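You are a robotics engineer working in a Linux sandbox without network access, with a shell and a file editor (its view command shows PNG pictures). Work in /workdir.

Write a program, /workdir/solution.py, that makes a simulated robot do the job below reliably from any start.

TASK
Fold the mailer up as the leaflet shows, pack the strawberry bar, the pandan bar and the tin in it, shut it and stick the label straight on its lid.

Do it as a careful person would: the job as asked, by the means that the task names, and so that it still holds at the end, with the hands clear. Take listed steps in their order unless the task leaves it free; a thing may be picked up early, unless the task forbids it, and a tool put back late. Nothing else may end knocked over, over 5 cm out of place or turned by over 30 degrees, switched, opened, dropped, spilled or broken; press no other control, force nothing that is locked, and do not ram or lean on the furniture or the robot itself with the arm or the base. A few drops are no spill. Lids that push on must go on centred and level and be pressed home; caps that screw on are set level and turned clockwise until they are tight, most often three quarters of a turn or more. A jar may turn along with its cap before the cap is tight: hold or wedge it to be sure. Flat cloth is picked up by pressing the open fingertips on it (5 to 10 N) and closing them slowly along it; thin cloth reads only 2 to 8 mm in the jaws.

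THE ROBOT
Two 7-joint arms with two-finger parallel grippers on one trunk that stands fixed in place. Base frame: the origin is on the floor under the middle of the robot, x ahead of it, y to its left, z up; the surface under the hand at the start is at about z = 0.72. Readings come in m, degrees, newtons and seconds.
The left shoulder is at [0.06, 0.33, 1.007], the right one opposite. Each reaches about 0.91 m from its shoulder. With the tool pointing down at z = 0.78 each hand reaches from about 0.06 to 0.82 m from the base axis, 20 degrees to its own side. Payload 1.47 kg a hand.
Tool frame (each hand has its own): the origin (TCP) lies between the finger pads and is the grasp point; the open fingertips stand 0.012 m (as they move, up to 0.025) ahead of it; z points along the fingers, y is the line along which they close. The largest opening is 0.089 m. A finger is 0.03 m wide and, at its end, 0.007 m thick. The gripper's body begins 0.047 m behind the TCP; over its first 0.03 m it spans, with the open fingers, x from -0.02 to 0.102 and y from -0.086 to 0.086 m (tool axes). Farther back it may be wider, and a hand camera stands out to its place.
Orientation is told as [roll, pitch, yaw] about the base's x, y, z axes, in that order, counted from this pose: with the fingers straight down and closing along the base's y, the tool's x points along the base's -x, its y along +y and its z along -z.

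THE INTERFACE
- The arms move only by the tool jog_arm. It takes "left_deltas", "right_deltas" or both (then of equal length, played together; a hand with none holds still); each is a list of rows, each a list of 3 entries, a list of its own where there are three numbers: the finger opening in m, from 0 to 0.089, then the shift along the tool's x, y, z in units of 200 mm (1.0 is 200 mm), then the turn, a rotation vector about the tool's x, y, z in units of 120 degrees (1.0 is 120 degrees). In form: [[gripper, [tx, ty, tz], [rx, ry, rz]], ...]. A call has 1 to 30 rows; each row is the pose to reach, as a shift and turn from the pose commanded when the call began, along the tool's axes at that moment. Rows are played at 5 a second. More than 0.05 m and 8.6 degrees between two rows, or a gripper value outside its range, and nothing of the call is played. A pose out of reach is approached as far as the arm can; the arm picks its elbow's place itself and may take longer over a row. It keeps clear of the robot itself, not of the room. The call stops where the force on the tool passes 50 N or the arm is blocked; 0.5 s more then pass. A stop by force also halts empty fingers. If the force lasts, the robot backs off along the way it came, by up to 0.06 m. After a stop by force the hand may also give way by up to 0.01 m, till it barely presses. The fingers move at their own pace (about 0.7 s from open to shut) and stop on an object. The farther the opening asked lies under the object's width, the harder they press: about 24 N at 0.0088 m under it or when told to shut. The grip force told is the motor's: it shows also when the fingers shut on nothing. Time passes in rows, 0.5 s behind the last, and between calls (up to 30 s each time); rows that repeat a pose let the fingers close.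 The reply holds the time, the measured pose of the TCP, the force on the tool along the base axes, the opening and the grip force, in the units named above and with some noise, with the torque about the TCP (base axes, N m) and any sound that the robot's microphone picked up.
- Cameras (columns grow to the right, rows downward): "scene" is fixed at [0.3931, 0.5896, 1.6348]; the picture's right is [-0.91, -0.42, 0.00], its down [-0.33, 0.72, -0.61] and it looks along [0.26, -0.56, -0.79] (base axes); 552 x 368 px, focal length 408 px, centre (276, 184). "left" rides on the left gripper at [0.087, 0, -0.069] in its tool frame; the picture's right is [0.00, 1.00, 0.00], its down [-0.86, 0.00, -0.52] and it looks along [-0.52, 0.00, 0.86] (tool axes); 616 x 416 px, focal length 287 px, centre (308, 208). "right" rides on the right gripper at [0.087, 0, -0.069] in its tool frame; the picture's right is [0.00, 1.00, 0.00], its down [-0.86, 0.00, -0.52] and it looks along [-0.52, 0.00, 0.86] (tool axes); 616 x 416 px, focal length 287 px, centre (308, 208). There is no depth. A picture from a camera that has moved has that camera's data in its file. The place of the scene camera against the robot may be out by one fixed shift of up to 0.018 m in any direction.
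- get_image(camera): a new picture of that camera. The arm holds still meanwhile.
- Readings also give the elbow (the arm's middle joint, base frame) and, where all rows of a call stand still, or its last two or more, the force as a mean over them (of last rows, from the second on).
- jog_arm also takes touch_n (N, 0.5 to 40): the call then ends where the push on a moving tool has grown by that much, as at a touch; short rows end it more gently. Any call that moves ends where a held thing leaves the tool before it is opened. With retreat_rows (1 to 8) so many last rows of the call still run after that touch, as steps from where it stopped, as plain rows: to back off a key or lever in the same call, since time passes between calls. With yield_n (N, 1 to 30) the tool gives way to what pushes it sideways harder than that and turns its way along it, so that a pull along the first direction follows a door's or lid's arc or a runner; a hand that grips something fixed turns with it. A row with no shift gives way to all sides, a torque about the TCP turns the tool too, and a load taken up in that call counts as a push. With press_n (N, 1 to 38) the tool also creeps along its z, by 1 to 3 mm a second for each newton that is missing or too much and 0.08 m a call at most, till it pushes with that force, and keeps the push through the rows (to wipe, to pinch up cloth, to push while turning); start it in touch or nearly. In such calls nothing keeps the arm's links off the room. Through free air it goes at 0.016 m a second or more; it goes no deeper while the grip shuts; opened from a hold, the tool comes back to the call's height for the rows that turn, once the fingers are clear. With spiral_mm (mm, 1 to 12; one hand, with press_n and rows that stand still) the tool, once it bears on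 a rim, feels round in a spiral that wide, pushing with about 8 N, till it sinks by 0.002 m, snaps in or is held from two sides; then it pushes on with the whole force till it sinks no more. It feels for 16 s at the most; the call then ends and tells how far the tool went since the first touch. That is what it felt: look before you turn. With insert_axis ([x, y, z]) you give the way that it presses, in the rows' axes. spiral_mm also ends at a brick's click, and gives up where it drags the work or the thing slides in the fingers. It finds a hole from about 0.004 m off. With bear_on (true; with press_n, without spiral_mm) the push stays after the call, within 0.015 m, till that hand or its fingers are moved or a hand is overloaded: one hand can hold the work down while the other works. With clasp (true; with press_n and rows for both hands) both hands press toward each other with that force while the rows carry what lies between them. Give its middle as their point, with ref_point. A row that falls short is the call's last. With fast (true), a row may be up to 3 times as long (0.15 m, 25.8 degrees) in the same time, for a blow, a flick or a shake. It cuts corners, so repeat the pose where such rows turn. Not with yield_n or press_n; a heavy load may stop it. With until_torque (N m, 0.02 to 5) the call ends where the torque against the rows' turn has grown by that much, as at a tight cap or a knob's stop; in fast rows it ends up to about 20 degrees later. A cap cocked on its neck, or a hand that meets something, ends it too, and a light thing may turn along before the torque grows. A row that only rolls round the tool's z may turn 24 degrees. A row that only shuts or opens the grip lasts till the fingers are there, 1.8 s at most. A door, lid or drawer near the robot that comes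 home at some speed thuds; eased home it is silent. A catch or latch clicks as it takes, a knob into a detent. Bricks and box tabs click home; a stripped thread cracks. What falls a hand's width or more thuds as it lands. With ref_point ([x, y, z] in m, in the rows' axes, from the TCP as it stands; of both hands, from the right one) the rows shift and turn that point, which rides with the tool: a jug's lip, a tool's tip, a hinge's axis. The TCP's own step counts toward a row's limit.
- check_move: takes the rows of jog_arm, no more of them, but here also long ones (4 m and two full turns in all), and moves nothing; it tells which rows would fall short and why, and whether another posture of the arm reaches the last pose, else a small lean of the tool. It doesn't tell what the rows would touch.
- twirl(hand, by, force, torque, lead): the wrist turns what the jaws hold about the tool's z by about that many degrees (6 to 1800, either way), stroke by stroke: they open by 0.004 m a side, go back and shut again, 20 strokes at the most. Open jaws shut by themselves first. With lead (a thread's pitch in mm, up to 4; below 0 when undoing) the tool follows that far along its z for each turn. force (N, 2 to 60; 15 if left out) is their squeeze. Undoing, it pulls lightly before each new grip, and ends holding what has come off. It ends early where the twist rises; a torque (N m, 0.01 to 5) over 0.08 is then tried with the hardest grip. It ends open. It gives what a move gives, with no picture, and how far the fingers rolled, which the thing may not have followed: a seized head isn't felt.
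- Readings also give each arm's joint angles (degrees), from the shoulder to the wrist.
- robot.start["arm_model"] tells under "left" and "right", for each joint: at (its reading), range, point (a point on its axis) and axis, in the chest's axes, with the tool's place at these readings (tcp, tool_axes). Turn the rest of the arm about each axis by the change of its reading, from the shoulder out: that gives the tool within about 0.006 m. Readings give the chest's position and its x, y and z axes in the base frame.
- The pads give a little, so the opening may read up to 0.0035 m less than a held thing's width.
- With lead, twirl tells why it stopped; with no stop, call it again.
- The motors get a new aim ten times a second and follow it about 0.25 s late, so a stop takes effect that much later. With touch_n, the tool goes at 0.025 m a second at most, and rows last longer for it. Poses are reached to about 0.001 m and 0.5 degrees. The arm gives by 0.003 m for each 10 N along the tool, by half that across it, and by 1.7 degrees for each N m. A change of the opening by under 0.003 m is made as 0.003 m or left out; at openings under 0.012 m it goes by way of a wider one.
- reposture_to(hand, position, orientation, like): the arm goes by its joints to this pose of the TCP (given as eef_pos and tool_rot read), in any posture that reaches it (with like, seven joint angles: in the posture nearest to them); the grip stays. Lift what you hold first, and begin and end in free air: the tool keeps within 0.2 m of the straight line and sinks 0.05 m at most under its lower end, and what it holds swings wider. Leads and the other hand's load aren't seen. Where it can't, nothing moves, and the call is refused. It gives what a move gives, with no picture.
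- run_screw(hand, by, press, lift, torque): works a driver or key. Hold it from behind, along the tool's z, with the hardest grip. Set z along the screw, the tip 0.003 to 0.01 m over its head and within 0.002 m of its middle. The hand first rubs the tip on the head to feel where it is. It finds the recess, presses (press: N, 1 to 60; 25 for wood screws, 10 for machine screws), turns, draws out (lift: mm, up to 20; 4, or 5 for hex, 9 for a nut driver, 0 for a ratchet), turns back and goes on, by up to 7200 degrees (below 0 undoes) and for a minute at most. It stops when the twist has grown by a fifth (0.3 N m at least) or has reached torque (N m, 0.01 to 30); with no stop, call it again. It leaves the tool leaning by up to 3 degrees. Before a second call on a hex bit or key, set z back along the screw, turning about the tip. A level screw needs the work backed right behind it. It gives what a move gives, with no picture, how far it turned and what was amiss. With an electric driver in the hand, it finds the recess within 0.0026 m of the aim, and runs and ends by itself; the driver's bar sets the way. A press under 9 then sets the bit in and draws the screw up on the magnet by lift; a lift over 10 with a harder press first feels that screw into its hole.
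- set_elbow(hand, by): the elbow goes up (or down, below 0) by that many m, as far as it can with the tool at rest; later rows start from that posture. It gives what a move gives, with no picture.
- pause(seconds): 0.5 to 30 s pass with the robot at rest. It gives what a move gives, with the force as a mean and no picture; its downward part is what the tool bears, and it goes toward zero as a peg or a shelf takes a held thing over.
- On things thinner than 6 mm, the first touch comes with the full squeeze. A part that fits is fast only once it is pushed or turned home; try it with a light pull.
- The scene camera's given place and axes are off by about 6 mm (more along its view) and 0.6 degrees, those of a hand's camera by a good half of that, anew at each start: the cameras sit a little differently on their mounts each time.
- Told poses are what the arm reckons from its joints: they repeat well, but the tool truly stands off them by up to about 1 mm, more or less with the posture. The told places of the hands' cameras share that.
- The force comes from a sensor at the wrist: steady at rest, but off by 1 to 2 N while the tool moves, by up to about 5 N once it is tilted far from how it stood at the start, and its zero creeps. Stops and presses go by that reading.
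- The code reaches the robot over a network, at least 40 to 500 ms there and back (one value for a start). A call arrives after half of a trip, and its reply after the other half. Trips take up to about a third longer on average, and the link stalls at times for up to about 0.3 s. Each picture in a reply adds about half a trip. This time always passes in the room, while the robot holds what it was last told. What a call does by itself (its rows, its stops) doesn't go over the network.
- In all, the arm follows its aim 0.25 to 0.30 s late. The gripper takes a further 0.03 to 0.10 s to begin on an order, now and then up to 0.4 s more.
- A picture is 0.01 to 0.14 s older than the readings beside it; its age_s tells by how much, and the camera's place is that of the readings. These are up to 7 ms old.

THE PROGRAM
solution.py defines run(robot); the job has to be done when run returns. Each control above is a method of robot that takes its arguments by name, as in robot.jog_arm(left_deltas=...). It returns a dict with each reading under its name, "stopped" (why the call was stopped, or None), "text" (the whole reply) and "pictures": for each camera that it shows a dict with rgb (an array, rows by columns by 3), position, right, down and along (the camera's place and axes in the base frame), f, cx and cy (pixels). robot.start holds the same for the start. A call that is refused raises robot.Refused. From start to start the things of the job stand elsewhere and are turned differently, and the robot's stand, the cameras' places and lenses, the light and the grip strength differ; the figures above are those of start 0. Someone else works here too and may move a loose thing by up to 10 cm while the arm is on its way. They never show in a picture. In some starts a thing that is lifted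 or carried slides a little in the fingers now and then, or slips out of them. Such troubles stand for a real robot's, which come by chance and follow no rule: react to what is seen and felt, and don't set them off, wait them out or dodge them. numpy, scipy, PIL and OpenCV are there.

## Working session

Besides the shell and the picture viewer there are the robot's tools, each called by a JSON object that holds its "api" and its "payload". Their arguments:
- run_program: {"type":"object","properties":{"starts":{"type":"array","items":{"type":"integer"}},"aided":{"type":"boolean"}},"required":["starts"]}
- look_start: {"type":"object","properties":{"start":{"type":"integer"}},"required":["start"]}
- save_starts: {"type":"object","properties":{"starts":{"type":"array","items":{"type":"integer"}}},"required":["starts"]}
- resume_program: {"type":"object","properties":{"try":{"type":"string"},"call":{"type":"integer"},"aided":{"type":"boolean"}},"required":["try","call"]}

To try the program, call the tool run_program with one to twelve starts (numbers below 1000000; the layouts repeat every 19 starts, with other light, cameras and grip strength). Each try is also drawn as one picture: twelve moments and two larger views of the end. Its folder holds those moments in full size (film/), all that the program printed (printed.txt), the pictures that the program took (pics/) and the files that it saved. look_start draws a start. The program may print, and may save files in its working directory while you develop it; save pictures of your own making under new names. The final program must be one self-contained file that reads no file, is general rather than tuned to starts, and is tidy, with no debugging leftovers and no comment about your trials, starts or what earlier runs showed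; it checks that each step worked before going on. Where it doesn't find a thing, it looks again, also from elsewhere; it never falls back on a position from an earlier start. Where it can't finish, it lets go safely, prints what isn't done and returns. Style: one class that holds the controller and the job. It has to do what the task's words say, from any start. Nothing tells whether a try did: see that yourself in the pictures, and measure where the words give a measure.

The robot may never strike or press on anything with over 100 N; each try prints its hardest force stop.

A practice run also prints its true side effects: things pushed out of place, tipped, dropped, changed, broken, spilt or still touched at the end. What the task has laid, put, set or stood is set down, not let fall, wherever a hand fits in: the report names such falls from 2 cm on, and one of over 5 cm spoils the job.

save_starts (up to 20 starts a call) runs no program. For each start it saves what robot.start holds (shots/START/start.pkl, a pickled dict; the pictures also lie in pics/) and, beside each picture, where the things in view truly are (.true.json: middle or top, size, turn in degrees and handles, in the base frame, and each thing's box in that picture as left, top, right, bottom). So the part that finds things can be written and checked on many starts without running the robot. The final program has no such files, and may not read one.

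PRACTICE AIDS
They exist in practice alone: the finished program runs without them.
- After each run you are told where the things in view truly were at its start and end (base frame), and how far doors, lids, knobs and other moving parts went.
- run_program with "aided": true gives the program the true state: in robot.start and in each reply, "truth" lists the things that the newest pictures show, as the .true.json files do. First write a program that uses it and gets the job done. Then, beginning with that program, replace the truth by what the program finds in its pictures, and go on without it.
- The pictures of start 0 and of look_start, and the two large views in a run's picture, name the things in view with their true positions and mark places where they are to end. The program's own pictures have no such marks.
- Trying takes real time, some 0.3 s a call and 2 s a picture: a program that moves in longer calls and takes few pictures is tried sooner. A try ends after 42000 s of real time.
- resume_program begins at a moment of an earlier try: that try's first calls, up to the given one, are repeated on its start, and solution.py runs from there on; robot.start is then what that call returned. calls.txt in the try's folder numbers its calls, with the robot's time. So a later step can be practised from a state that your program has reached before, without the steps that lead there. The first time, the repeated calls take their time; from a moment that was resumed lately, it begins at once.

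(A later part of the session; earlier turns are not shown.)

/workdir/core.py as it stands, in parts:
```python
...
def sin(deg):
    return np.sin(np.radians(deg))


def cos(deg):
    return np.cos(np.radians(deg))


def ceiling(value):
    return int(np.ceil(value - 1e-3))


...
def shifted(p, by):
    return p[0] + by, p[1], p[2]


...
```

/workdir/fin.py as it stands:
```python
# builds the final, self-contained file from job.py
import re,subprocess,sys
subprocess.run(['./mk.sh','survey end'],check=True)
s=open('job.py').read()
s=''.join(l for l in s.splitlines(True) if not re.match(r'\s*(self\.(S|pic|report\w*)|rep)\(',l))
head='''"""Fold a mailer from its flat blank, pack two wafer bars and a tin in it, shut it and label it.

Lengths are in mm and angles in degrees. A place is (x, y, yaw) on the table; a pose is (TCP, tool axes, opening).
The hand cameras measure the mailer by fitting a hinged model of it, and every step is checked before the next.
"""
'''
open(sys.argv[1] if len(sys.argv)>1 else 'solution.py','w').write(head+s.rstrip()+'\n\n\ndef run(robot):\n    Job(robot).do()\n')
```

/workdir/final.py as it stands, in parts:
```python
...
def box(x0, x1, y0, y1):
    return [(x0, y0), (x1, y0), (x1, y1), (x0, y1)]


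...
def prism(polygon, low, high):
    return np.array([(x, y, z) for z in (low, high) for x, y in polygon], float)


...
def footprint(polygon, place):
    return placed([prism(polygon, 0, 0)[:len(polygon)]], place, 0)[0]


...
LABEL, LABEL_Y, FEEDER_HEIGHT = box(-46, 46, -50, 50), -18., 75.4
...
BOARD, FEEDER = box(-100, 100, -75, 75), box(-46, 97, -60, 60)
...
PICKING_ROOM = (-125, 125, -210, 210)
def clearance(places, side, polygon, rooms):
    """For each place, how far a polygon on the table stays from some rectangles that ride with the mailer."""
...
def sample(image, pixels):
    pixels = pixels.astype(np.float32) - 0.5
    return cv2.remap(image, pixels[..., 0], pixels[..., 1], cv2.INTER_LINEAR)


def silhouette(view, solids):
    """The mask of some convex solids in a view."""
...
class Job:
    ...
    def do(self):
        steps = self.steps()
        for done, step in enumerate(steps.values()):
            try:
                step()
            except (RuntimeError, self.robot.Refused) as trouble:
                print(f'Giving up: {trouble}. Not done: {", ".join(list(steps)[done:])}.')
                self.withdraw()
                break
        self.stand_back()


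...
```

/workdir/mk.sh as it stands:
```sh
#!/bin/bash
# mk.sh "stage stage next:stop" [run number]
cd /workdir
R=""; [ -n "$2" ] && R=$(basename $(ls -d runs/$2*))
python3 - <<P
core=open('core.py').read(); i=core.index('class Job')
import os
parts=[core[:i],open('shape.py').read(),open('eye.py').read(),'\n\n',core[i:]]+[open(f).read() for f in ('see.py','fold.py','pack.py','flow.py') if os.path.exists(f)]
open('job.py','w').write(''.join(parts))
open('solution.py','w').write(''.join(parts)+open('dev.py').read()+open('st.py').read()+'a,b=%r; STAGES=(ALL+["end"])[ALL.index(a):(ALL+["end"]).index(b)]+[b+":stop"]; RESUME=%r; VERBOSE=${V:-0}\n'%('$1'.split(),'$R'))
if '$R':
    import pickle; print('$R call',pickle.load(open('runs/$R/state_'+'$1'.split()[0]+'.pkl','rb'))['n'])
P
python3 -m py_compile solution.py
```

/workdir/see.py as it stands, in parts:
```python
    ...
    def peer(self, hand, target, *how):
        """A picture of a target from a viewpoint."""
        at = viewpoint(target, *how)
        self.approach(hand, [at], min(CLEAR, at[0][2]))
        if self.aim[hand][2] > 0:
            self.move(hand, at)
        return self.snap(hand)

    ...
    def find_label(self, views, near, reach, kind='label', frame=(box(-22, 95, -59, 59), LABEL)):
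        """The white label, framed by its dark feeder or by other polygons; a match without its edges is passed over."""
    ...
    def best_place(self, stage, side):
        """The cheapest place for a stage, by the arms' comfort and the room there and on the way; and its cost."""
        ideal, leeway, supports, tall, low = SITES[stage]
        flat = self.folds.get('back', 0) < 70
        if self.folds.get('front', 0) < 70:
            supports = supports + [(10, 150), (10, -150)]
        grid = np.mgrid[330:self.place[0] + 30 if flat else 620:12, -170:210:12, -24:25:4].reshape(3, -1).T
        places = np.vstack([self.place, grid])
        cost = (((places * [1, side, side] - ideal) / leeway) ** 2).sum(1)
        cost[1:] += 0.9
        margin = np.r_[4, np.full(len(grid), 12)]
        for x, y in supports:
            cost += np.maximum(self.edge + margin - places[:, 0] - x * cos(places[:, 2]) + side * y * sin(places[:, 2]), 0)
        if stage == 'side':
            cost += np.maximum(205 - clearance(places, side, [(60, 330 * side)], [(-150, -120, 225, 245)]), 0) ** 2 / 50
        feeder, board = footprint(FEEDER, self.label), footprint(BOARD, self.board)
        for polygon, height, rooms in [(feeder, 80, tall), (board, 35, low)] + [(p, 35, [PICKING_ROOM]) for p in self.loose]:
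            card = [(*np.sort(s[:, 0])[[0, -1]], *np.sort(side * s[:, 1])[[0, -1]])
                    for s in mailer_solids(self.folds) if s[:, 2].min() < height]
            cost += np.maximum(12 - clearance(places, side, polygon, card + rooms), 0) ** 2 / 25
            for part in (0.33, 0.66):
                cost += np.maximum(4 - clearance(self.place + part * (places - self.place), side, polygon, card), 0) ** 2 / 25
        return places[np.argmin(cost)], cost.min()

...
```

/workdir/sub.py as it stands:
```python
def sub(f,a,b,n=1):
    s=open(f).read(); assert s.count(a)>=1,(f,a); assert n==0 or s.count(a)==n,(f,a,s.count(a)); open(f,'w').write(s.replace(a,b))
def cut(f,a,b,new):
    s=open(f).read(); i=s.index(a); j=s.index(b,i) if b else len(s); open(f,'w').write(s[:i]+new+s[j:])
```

```bash
cd /workdir && python3 fin.py final.py; awk 'length>120 {print FILENAME":"FNR":"length": "$0}' core.py shape.py eye.py see.py fold.py pack.py flow.py; python3 -m pyflakes final.py 2>&1 | head; wc -l final.py
```

```text
core.py:235:122:                 least = max(1, ceiling(np.linalg.norm(goal[h][0] - last[h][0]) / step), ceiling(np.degrees(spin) / angle))
core.py:256:121:             reply = self.call('jog_arm', **{h + '_deltas': self.deltas(h, r[:size]) for h, r in rows.items()}, **options)
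shape.py:46:121:                 ('wing', 'lid', 81.8, [(134.5, 81.8), (235, 81.8), (212, 147.5), (180, 147.5), (160, 130), (144, 108)])):
shape.py:172:133:     finger = np.vstack([prism(box(-16, 16, gap, gap + 7), reach, reach), prism(box(-19, 19, gap, gap + 28), reach - 56, reach - 38)])
eye.py:82:125:             found += [(first + a, first + b, (i + 0.5) / count, along[1] / length, -along[0] / length) for i in range(count)]
eye.py:109:134:             usable = (sample(view.known, across).min(1) > 0.5) & (sample(silhouette(view, solids), across[:, steps == 2])[:, 0] < 0.3)
eye.py:114:131:             peak = np.maximum(fall - 0.4 * fall[np.arange(len(best)), best, None], 0) * (np.abs(middle - middle[best, None]) < 2.1)
eye.py:118:128:             slopes = [((pixels(model(values + step, view)) - here) * normal).sum(1) / 0.1 for step in 0.1 * np.eye(len(values))]
see.py:12:132:                                centre=np.array([picture['cx'], picture['cy']]), known=np.ones(picture['rgb'].shape[:2], np.float32),
see.py:106:121:                 place, folds, support = measure_mailer(views, self.place + aside, self.folds, expected or {}, self.table)
see.py:128:123:             cost += np.maximum(self.edge + margin - places[:, 0] - x * cos(places[:, 2]) + side * y * sin(places[:, 2]), 0)
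see.py:132:125:         for polygon, height, rooms in [(feeder, 80, tall), (board, 35, low)] + [(p, 35, [PICKING_ROOM]) for p in self.loose]:
see.py:137:126:                 cost += np.maximum(4 - clearance(self.place + part * (places - self.place), side, polygon, card), 0) ** 2 / 25
see.py:145:125:             self.S(f'room {stage} {side} {self.place.round()} -> {place.round()} cost {self.best_place(stage, side)[1]:.1f}')
see.py:176:135:         self.move('left', shifted(end['left'], sunk['left']), other=[shifted(end['right'], sunk['right'])], step=12, angle=3, settle=1)
fold.py:33:123:         self.move(hand, shifted(corner(0, lift, 0, 3.5, 14), by), shifted(corner(4, lift, -9, 5, 14), by), step=5, angle=3)
fold.py:43:124:             result.append(shifted(p, (offset @ along - offset[2] * along[2]) * along + offset[2] * Z - push * give @ along))
fold.py:159:121:         self.move(self.far, shifted(here, [-8, -15, 55]), shifted(here, [-24, -60, 90]), shifted(here, [-20, -130, 130]))
fold.py:172:126:         over = [rolled(roll, 62, pitch, 18, 1) for roll, pitch in ((5, 20), (20, 24), (35, 28), (52, 28), (65, 24), (78, 20))]
pack.py:164:121:         self.move('right', shifted(here, -70 * here[1][:, 2]), shifted(here, [-30, 0, 60] - 70 * here[1][:, 2]), step=20)
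pack.py:261:125:         bend = [pose(on_lid(0, 'tuck', 44, -56, tuck, 1.5), turn(Y, -tuck) @ tool(-90, 0, -80)) for tuck in range(0, 97, 12)]
pack.py:285:121:         bend = [self.astride(0, tuck, np.interp(tuck, (57, 112), (50, 44)), 0, 80) for tuck in (30, *range(46, 113, 11))]
pack.py:299:131:             return pose(on_lid(lid, 'lid', 74, -10), tool(-90, np.interp(lid, (60, 90), (-27, -8))), opening, (0, -opening / 2, 0))
pack.py:340:121:             self.label = self.find_label([self.peer(hand, (*before[:2], FEEDER_HEIGHT), distance, 200, -5)], before, 200)
pack.py:351:136:         self.move(hand, shifted(at(0, roll=25), [-10, 5, 40]), shifted(at(0, roll=10), [-30, 0, 130]), step=15, carrying=True, settle=3)
python3.13: No module named pyflakes
1664 final.py
```

```bash
cd /workdir && cat eye.py
```

```text
# ---- pictures

def log_colours(rgb):
    """Per pixel: log of red over green, log of green over blue, and the lightness."""
    logs = np.log(cv2.GaussianBlur(rgb.astype(np.float32), (0, 0), 0.6) + 4)
    return logs[..., 0] - logs[..., 1], logs[..., 1] - logs[..., 2], np.exp(logs.mean(2))


def colour_cast(rgb):
    """The tint of the white table: the least brown of what is bright, pale and not overexposed."""
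    red, yellow, light = log_colours(cv2.blur(rgb, (5, 5)))
    pale = (light > 0.5 * np.percentile(light, 88)) & (red > -0.27) & (cv2.dilate(rgb.max(2), np.ones((3, 3))) < 252)
    table = pale & (red + yellow < np.percentile((red + yellow)[pale], 20) + 0.12)
    table &= light >= np.median(light[table])
    return np.median(red[table]), np.median(yellow[table])


def ramp(value, low, high):
    return np.clip((value - low) / (high - low), 0, 1)


def filled(image):
    """A colour map without the holes that glare and print leave in it."""
    mask = cv2.morphologyEx((image > 0.5).astype(np.uint8), cv2.MORPH_CLOSE, np.ones((3, 3)))
    for contour in cv2.findContours(mask, cv2.RETR_EXTERNAL, cv2.CHAIN_APPROX_SIMPLE)[0]:
        cv2.fillPoly(mask, [cv2.convexHull(contour) if np.ptp(contour, axis=0).max() < 130 else contour], 1)
    return np.maximum(image, cv2.erode(mask, np.ones((3, 3))))


def colour_maps(rgb, cast):
    """How much each pixel looks like each kind of thing, from 0 to 1."""
    red, yellow, level = log_colours(rgb)
    red, yellow, light = red - cast[0], yellow - cast[1], level / np.percentile(level, 88)
    red = np.where(rgb[..., 0] > 248, np.maximum(red, 0.6 * yellow), red)
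    brown, hue = 1.53 * red + 2.53 * yellow, 0.86 * red - 0.52 * yellow
    card = ramp(brown, 0.1, 0.9) * ramp(np.abs(hue), 0.22, 0.12)
    berry = filled(ramp(hue, 0.18, 0.36) * ramp(hue * level, 4, 8))
    pandan = filled(ramp(-red, 0.1, 0.4) * ramp(-red * level, 4, 8))
    no_bar = 1 - cv2.dilate(np.maximum(berry, pandan), np.ones((5, 5)))
    return {'card': card, 'no card': 1 - card, 'light': light,
            'label': ramp(cv2.morphologyEx(light, cv2.MORPH_CLOSE, np.ones((5, 5))), 0.3, 0.9),
            'board': ramp(light, 0.72, 0.55) * ramp(light, 0.15, 0.25) * (1 - card),
            'strawberry bar': berry, 'pandan bar': pandan, 'tin': filled(ramp(brown, 0.25, 0.65) * no_bar)}


def project(view, points):
    local = (points - view.place) @ view.axes
    return view.centre + view.focal * local[..., :2] / np.maximum(local[..., 2:], 1)


def remounted(view, mount):
    """A camera's place and axes, shifted (mm) and turned (degrees) on its mount."""
    return view.place + view.axes @ mount[:3], view.axes @ turn(mount[3:], 1)


def sample(image, pixels):
    pixels = pixels.astype(np.float32) - 0.5
    return cv2.remap(image, pixels[..., 0], pixels[..., 1], cv2.INTER_LINEAR)


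def silhouette(view, solids):
    """The mask of some convex solids in a view."""
    mask = np.zeros(view.known.shape, np.uint8)
    for solid in solids:
        hull = cv2.convexHull(np.round(8 * project(view, solid) - 4).clip(-1e6, 1e6).astype(np.int32))
        cv2.fillConvexPoly(mask, hull, 1, shift=3)
    return mask.astype(np.float32)


def outline(view, solids):
    """Points along the solids' common outline: the corners they lie between, how far along, and the normals."""
    first, found = 0, []
    for solid in solids:
        pixels = project(view, solid).astype(np.float32)
        ring = cv2.convexHull(pixels, returnPoints=False)[:, 0]
        for a, b in zip(ring, np.roll(ring, -1)):
            along = pixels[b] - pixels[a]
            length = np.linalg.norm(along)
            count = min(int(length / 4), 150)
            found += [(first + a, first + b, (i + 0.5) / count, along[1] / length, -along[0] / length) for i in range(count)]
        first += len(solid)
    found = np.reshape(found, (-1, 5))
    return found[:, :2].astype(int), found[:, 2:3], found[:, 3:]


def refine(views, kind, model, start, spread, spans=(10, 6, 4, 3, 3)):
    """Fit the outline of model(values, view), a list of convex solids, to the edges of one kind of colour.

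    Gives the values and the share of the outline that then lies on an edge.
    """
    start, spread = np.array(start, float), np.array(spread, float)
    values, support = start, 0.
    for span in spans:
        rows, misses, hits = [np.diag(1 / spread)], [(start - values) / spread], []
        for view in views:
            solids = model(values, view)
            ends, part, normal = outline(view, solids)

            def pixels(solids):
                corners = np.vstack(solids)
                return project(view, corners[ends[:, 0]] * (1 - part) + corners[ends[:, 1]] * part)

            if not len(ends):
                continue
            here, steps = pixels(solids), np.arange(-span - 2, span + 2.1, 0.5)
            across = here[:, None] + normal[:, None] * steps[:, None]
            usable = (sample(view.known, across).min(1) > 0.5) & (sample(silhouette(view, solids), across[:, steps == 2])[:, 0] < 0.3)
            profile = sample(view.maps[kind], across)
            fall = np.maximum(profile[:, :-6] - profile[:, 6:], 0)
            middle = steps[3:-3]
            best = np.argmax(fall * (1 - 0.4 * np.abs(middle) / span), 1)
            peak = np.maximum(fall - 0.4 * fall[np.arange(len(best)), best, None], 0) * (np.abs(middle - middle[best, None]) < 2.1)
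            miss = peak @ middle / (peak.sum(1) + 1e-6)
            strong = usable & (fall[np.arange(len(best)), best] > 0.3)
            weight = strong / np.hypot(1, 4 * miss / span)
            slopes = [((pixels(model(values + step, view)) - here) * normal).sum(1) / 0.1 for step in 0.1 * np.eye(len(values))]
            rows.append(np.transpose(slopes) * weight[:, None])
            misses.append(miss * weight)
            hits += list((strong & (np.abs(miss) < 1.5))[usable])
        values = values + np.linalg.lstsq(np.vstack(rows), np.concatenate(misses), rcond=None)[0]
        support = np.sum(hits) / max(len(hits), 20)
    return values, support


def ground_points(middle, half, cell, height):
    steps = cell * np.arange(-half // cell, half // cell + 1)
    x, y = np.meshgrid(middle[0] + steps, middle[1] + steps)
    return np.dstack([x, y, np.full_like(x, height)]).astype(float)


def search(views, kind, points, inside, outside, yaws):
    """The best match, on a level grid of points, for polygons of one colour that lie within others of another.

    Gives (x, y, yaw) and a score that is 1 for a perfect match.
    """
    seen = sum(sample(view.known, project(view, points)) for view in views)
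    evidence = sum(sample((2 * view.maps[kind] - 1) * view.known, project(view, points)) for view in views)
    evidence /= np.maximum(seen, 1)
    cell = points[0, 1, 0] - points[0, 0, 0]
    half = int(max(np.linalg.norm(polygon, axis=1).max() for polygon in outside) / cell) + 1
    best = -1., None
    for yaw in yaws:
        masks = np.zeros((2, 2 * half + 1, 2 * half + 1), np.uint8)
        for mask, polygons in zip(masks, (inside, outside)):
            for polygon in polygons:
                corners = np.array(polygon) @ turn(Z, yaw)[:2, :2].T / cell + half
                cv2.fillPoly(mask, [np.round(8 * corners).astype(np.int32)], 1, shift=3)
        ring = masks[1] > masks[0]
        kernel = (masks[0] / masks[0].sum() - ring / ring.sum()).astype(np.float32) / 2
        score = cv2.filter2D(evidence, -1, kernel, borderType=cv2.BORDER_CONSTANT)
        if score.max() > best[0]:
            best = score.max(), np.r_[points.reshape(-1, 3)[score.argmax(), :2], yaw]
    return best[1], best[0]


def ring_score(view, points, radius):
    """For each point of a level millimetre grid, the share of a circle round it that runs along an edge."""
    image = cv2.GaussianBlur(np.log(sample(view.maps['light'], project(view, points)) + 0.08), (0, 0), 0.8)
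    down, across = np.gradient(image)
    edge = (across + 1j * down) ** 2 / (across ** 2 + down ** 2 + 1e-3)
    steps = np.arange(-radius - 5, radius + 6)
    offset = steps + 1j * steps[:, None]
    kernel = np.exp(2j * np.angle(offset) - ((np.abs(offset) - radius) / 2) ** 2)
    return sum(cv2.filter2D(part(edge), -1, part(kernel)) for part in (np.real, np.imag)) / np.abs(kernel).sum()


def measure_mailer(views, place, folds, expected, table):
    """The mailer's place and fold angles that best explain the card in the views, and the fit's support."""
    folds = {**folds, **expected}
    names = list(folds)
    start = np.r_[place, list(folds.values())]
    evidence = [(2 * view.maps['card'] - 1) * view.known for view in views]

    def model(values, _=None):
        return placed(mailer_solids(dict(zip(names, values[3:]))), values, table)

    def overlap(values):
        solids = model(values)
        covered = sum(np.vdot(silhouette(view, solids), e) for view, e in zip(views, evidence))
        return covered - 3 * np.abs(values - start)[3:].sum()

    def climb(values, free, sizes):
        best = overlap(values)
        for size in sizes:
            for step in [sign * size * (0.4 if i == 2 else 1) * unit[i] for i in free for sign in (1, -1)] * 2:
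                while (score := overlap(values + step)) > best:
                    values, best = values + step, score
        return values

    unit, worked = np.eye(len(start)), [3 + names.index(name) for name in expected]
    values = climb(start, range(3), (8, 3))
    for i in worked:
        angles = [start[i], *range(-50 if names[i - 3].endswith(('ear', 'tuck')) else 0, 131, 10)]
        values = max((values + (angle - values[i]) * unit[i] for angle in angles), key=overlap)
    values = climb(values, [0, 1, 2, *worked], (16, 6))
    values = climb(values, range(len(start)), (3,))
    values, support = refine(views, 'card', model, values, [6, 6, 4] + [2] * len(names), (8, 5, 3, 3))
    return values[:3], dict(zip(names, values[3:])), support
```

```bash
cd /workdir && cp final.py old/c12/final_before_wrap.py && cat > e6.py <<'E'
# break long lines before a given piece, aligned with the innermost open bracket
W={('core.py',235):'ceiling(np.degrees',('core.py',256):'**options',('shape.py',46):'[(134.5',('shape.py',172):'prism(box(-19',
('eye.py',82):'for i in range',('eye.py',118):'for step in',('see.py',12):'known=np',('see.py',106):'expected or {}',
('see.py',176):'step=12',('fold.py',33):'step=5',('fold.py',159):'shifted(here, [-20',('fold.py',172):'for roll, pitch',
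('pack.py',164):'step=20',('pack.py',261):'for tuck in',('pack.py',285):'for tuck in',('pack.py',299):'opening, (0',('pack.py',351):'step=15'}
import collections
F=collections.defaultdict(list)
for (f,n),k in W.items(): F[f].append((n,k))
for f,l in F.items():
    L=open(f).read().split('\n')
    for n,k in l:
        s=L[n-1]; i=s.index(k); st=[]
        for j,c in enumerate(s[:i]):
            if c in '([{': st.append(j)
            elif c in ')]}': st.pop()
        L[n-1]=s[:i].rstrip()+'\n'+' '*(st[-1]+1)+s[i:]
    open(f,'w').write('\n'.join(L))
from sub import *
sub('eye.py','''            usable = (sample(view.known, across).min(1) > 0.5) & (sample(silhouette(view, solids), across[:, steps == 2])[:, 0] < 0.3)
''','''            outer = sample(silhouette(view, solids), across[:, steps == 2])[:, 0] < 0.3
            usable = outer & (sample(view.known, across).min(1) > 0.5)
''')
sub('eye.py','''            peak = np.maximum(fall - 0.4 * fall[np.arange(len(best)), best, None], 0) * (np.abs(middle - middle[best, None]) < 2.1)
''','''            contrast = fall[np.arange(len(best)), best]
            peak = np.maximum(fall - 0.4 * contrast[:, None], 0) * (np.abs(middle - middle[best, None]) < 2.1)
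''')
sub('eye.py','usable & (fall[np.arange(len(best)), best] > 0.3)','usable & (contrast > 0.3)')
sub('see.py','''            cost += np.maximum(self.edge + margin - places[:, 0] - x * cos(places[:, 2]) + side * y * sin(places[:, 2]), 0)
''','''            ahead = places[:, 0] + x * cos(places[:, 2]) - side * y * sin(places[:, 2])
            cost += np.maximum(self.edge + margin - ahead, 0)
''')
sub('see.py','''        feeder, board = footprint(FEEDER, self.label), footprint(BOARD, self.board)
        for polygon, height, rooms in [(feeder, 80, tall), (board, 35, low)] + [(p, 35, [PICKING_ROOM]) for p in self.loose]:
''','''        standing = [(footprint(FEEDER, self.label), 80, tall), (footprint(BOARD, self.board), 35, low)]
        for polygon, height, rooms in standing + [(thing, 35, [PICKING_ROOM]) for thing in self.loose]:
''')
sub('see.py','''                cost += np.maximum(4 - clearance(self.place + part * (places - self.place), side, polygon, card), 0) ** 2 / 25
''','''                passing = self.place + part * (places - self.place)
                cost += np.maximum(4 - clearance(passing, side, polygon, card), 0) ** 2 / 25
''')
sub('fold.py','''            result.append(shifted(p, (offset @ along - offset[2] * along[2]) * along + offset[2] * Z - push * give @ along))
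''','''            found = offset[:2] @ along[:2] * along + offset[2] * Z
            result.append(shifted(p, found - push * give @ along))
''')
sub('pack.py','''            self.label = self.find_label([self.peer(hand, (*before[:2], FEEDER_HEIGHT), distance, 200, -5)], before, 200)
''','''            view = self.peer(hand, (*before[:2], FEEDER_HEIGHT), distance, 200, -5)
            self.label = self.find_label([view], before, 200)
''')
sub('flow.py','except (RuntimeError, self.robot.Refused) as trouble:','except Exception as trouble:')
E
python3 e6.py && python3 fin.py final.py && awk 'length>120' final.py; python3 - <<'E'
import ast,difflib
a,b=(ast.unparse(ast.parse(open(f).read())).split('\n') for f in('/workdir/old/c12/final_before_wrap.py','/workdir/final.py'))
print('\n'.join(l[:170] for l in difflib.unified_diff(a,b,lineterm='',n=0) if l[0] in '+-'))
# unused names
src=open('/workdir/final.py').read(); import re
t=ast.parse(src)
for n in ast.walk(t):
    if isinstance(n,ast.FunctionDef) and len(re.findall(r'\b'+n.name+r'\b',src))<2: print('unused',n.name)
    if isinstance(n,ast.FunctionDef):
        st={x.id for x in ast.walk(n) if isinstance(x,ast.Name) and isinstance(x.ctx,ast.Store)}|{x.arg for x in n.args.args}
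        ld={x.id for x in ast.walk(n) if isinstance(x,ast.Name) and isinstance(x.ctx,ast.Load)}
        if st-ld-{'_','self'}: print(n.name,st-ld-{'_','self'})
for n in t.body:
    if isinstance(n,ast.Assign):
        for x in ast.walk(n.targets[0]):
            if isinstance(x,ast.Name) and len(re.findall(r'\b'+x.id+r'\b',src))<2: print('unused',x.id)
E
grep -n "truth\|open(\|pickle\|self\.S\b\|report" final.py
```

```text
unused run
unused __init__Traceback (most recent call last):
  File "/workdir/e6.py", line 16, in <module>
    L[n-1]=s[:i].rstrip()+'\n'+' '*(st[-1]+1)+s[i:]
                                    ~~^^^^
IndexError: list index out of range
```

```bash
cd /workdir && for f in core shape eye see fold pack flow; do cp old/c12/$f.py .; done && python3 e5.py && sed -i 's/s=L\[n-1\]; i=s.index(k); st=\[\]/s=L[n-1]; i=s.index(k); st=[len(s)-len(s.lstrip())-1]/' e6.py && python3 e6.py && python3 fin.py final.py && awk 'length>120' final.py; python3 - <<'E'
import ast,difflib
a,b=(ast.unparse(ast.parse(open(f).read())).split('\n') for f in('/workdir/old/c12/final_before_wrap.py','/workdir/final.py'))
print('\n'.join(l[:170] for l in difflib.unified_diff(a,b,lineterm='',n=0) if l[0] in '+-'))
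E
diff old/c12/final_before_wrap.py final.py | grep '^>' | head -60
```

```text
--- 
+++ 
-            usable = (sample(view.known, across).min(1) > 0.5) & (sample(silhouette(view, solids), across[:, steps == 2])[:, 0] < 0.3)
+            outer = sample(silhouette(view, solids), across[:, steps == 2])[:, 0] < 0.3
+            usable = outer & (sample(view.known, across).min(1) > 0.5)
-            peak = np.maximum(fall - 0.4 * fall[np.arange(len(best)), best, None], 0) * (np.abs(middle - middle[best, None]) < 2.1)
+            contrast = fall[np.arange(len(best)), best]
+            peak = np.maximum(fall - 0.4 * contrast[:, None], 0) * (np.abs(middle - middle[best, None]) < 2.1)
-            strong = usable & (fall[np.arange(len(best)), best] > 0.3)
+            strong = usable & (contrast > 0.3)
-            cost += np.maximum(self.edge + margin - places[:, 0] - x * cos(places[:, 2]) + side * y * sin(places[:, 2]), 0)
+            ahead = places[:, 0] + x * cos(places[:, 2]) - side * y * sin(places[:, 2])
+            cost += np.maximum(self.edge + margin - ahead, 0)
-        feeder, board = (footprint(FEEDER, self.label), footprint(BOARD, self.board))
-        for polygon, height, rooms in [(feeder, 80, tall), (board, 35, low)] + [(p, 35, [PICKING_ROOM]) for p in self.loose]:
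+        standing = [(footprint(FEEDER, self.label), 80, tall), (footprint(BOARD, self.board), 35, low)]
+        for polygon, height, rooms in standing + [(thing, 35, [PICKING_ROOM]) for thing in self.loose]:
-                cost += np.maximum(4 - clearance(self.place + part * (places - self.place), side, polygon, card), 0) ** 2 / 25
+                passing = self.place + part * (places - self.place)
+                cost += np.maximum(4 - clearance(passing, side, polygon, card), 0) ** 2 / 25
-            result.append(shifted(p, (offset @ along - offset[2] * along[2]) * along + offset[2] * Z - push * give @ along))
+            found = offset[:2] @ along[:2] * along + offset[2] * Z
+            result.append(shifted(p, found - push * give @ along))
-            self.label = self.find_label([self.peer(hand, (*before[:2], FEEDER_HEIGHT), distance, 200, -5)], before, 200)
+            view = self.peer(hand, (*before[:2], FEEDER_HEIGHT), distance, 200, -5)
+            self.label = self.find_label([view], before, 200)
-            except (RuntimeError, self.robot.Refused) as trouble:
+            except Exception as trouble:
>                 ('wing', 'lid', 81.8,
>                  [(134.5, 81.8), (235, 81.8), (212, 147.5), (180, 147.5), (160, 130), (144, 108)])):
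>     finger = np.vstack([prism(box(-16, 16, gap, gap + 7), reach, reach),
>                         prism(box(-19, 19, gap, gap + 28), reach - 56, reach - 38)])
>             found += [(first + a, first + b, (i + 0.5) / count, along[1] / length, -along[0] / length)
>                       for i in range(count)]
>             outer = sample(silhouette(view, solids), across[:, steps == 2])[:, 0] < 0.3
>             usable = outer & (sample(view.known, across).min(1) > 0.5)
>             contrast = fall[np.arange(len(best)), best]
>             peak = np.maximum(fall - 0.4 * contrast[:, None], 0) * (np.abs(middle - middle[best, None]) < 2.1)
>             strong = usable & (contrast > 0.3)
>             slopes = [((pixels(model(values + step, view)) - here) * normal).sum(1) / 0.1
>                       for step in 0.1 * np.eye(len(values))]
>                 least = max(1, ceiling(np.linalg.norm(goal[h][0] - last[h][0]) / step),
>                             ceiling(np.degrees(spin) / angle))
>             reply = self.call('jog_arm', **{h + '_deltas': self.deltas(h, r[:size]) for h, r in rows.items()},
>                               **options)
>                                centre=np.array([picture['cx'], picture['cy']]),
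>                                known=np.ones(picture['rgb'].shape[:2], np.float32),
>                 place, folds, support = measure_mailer(views, self.place + aside, self.folds,
>                                                        expected or {}, self.table)
>             ahead = places[:, 0] + x * cos(places[:, 2]) - side * y * sin(places[:, 2])
>             cost += np.maximum(self.edge + margin - ahead, 0)
>         standing = [(footprint(FEEDER, self.label), 80, tall), (footprint(BOARD, self.board), 35, low)]
>         for polygon, height, rooms in standing + [(thing, 35, [PICKING_ROOM]) for thing in self.loose]:
>                 passing = self.place + part * (places - self.place)
>                 cost += np.maximum(4 - clearance(passing, side, polygon, card), 0) ** 2 / 25
>         self.move('left', shifted(end['left'], sunk['left']), other=[shifted(end['right'], sunk['right'])],
>                   step=12, angle=3, settle=1)
>         self.move(hand, shifted(corner(0, lift, 0, 3.5, 14), by), shifted(corner(4, lift, -9, 5, 14), by),
>                   step=5, angle=3)
>             found = offset[:2] @ along[:2] * along + offset[2] * Z
>             result.append(shifted(p, found - push * give @ along))
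>         self.move(self.far, shifted(here, [-8, -15, 55]), shifted(here, [-24, -60, 90]),
>                   shifted(here, [-20, -130, 130]))
>         over = [rolled(roll, 62, pitch, 18, 1)
>                 for roll, pitch in ((5, 20), (20, 24), (35, 28), (52, 28), (65, 24), (78, 20))]
>         self.move('right', shifted(here, -70 * here[1][:, 2]), shifted(here, [-30, 0, 60] - 70 * here[1][:, 2]),
>                   step=20)
>         bend = [pose(on_lid(0, 'tuck', 44, -56, tuck, 1.5), turn(Y, -tuck) @ tool(-90, 0, -80))
>                 for tuck in range(0, 97, 12)]
>         bend = [self.astride(0, tuck, np.interp(tuck, (57, 112), (50, 44)), 0, 80)
>                 for tuck in (30, *range(46, 113, 11))]
>             return pose(on_lid(lid, 'lid', 74, -10), tool(-90, np.interp(lid, (60, 90), (-27, -8))),
>                         opening, (0, -opening / 2, 0))
>             view = self.peer(hand, (*before[:2], FEEDER_HEIGHT), distance, 200, -5)
>             self.label = self.find_label([view], before, 200)
>         self.move(hand, shifted(at(0, roll=25), [-10, 5, 40]), shifted(at(0, roll=10), [-30, 0, 130]),
>                   step=15, carrying=True, settle=3)
>             except Exception as trouble:
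```

```bash
cd /workdir && python3 fin.py && cmp solution.py final.py && tail -5 solution.py
```

```text
        self.stand_back()


def run(robot):
    Job(robot).do()
```

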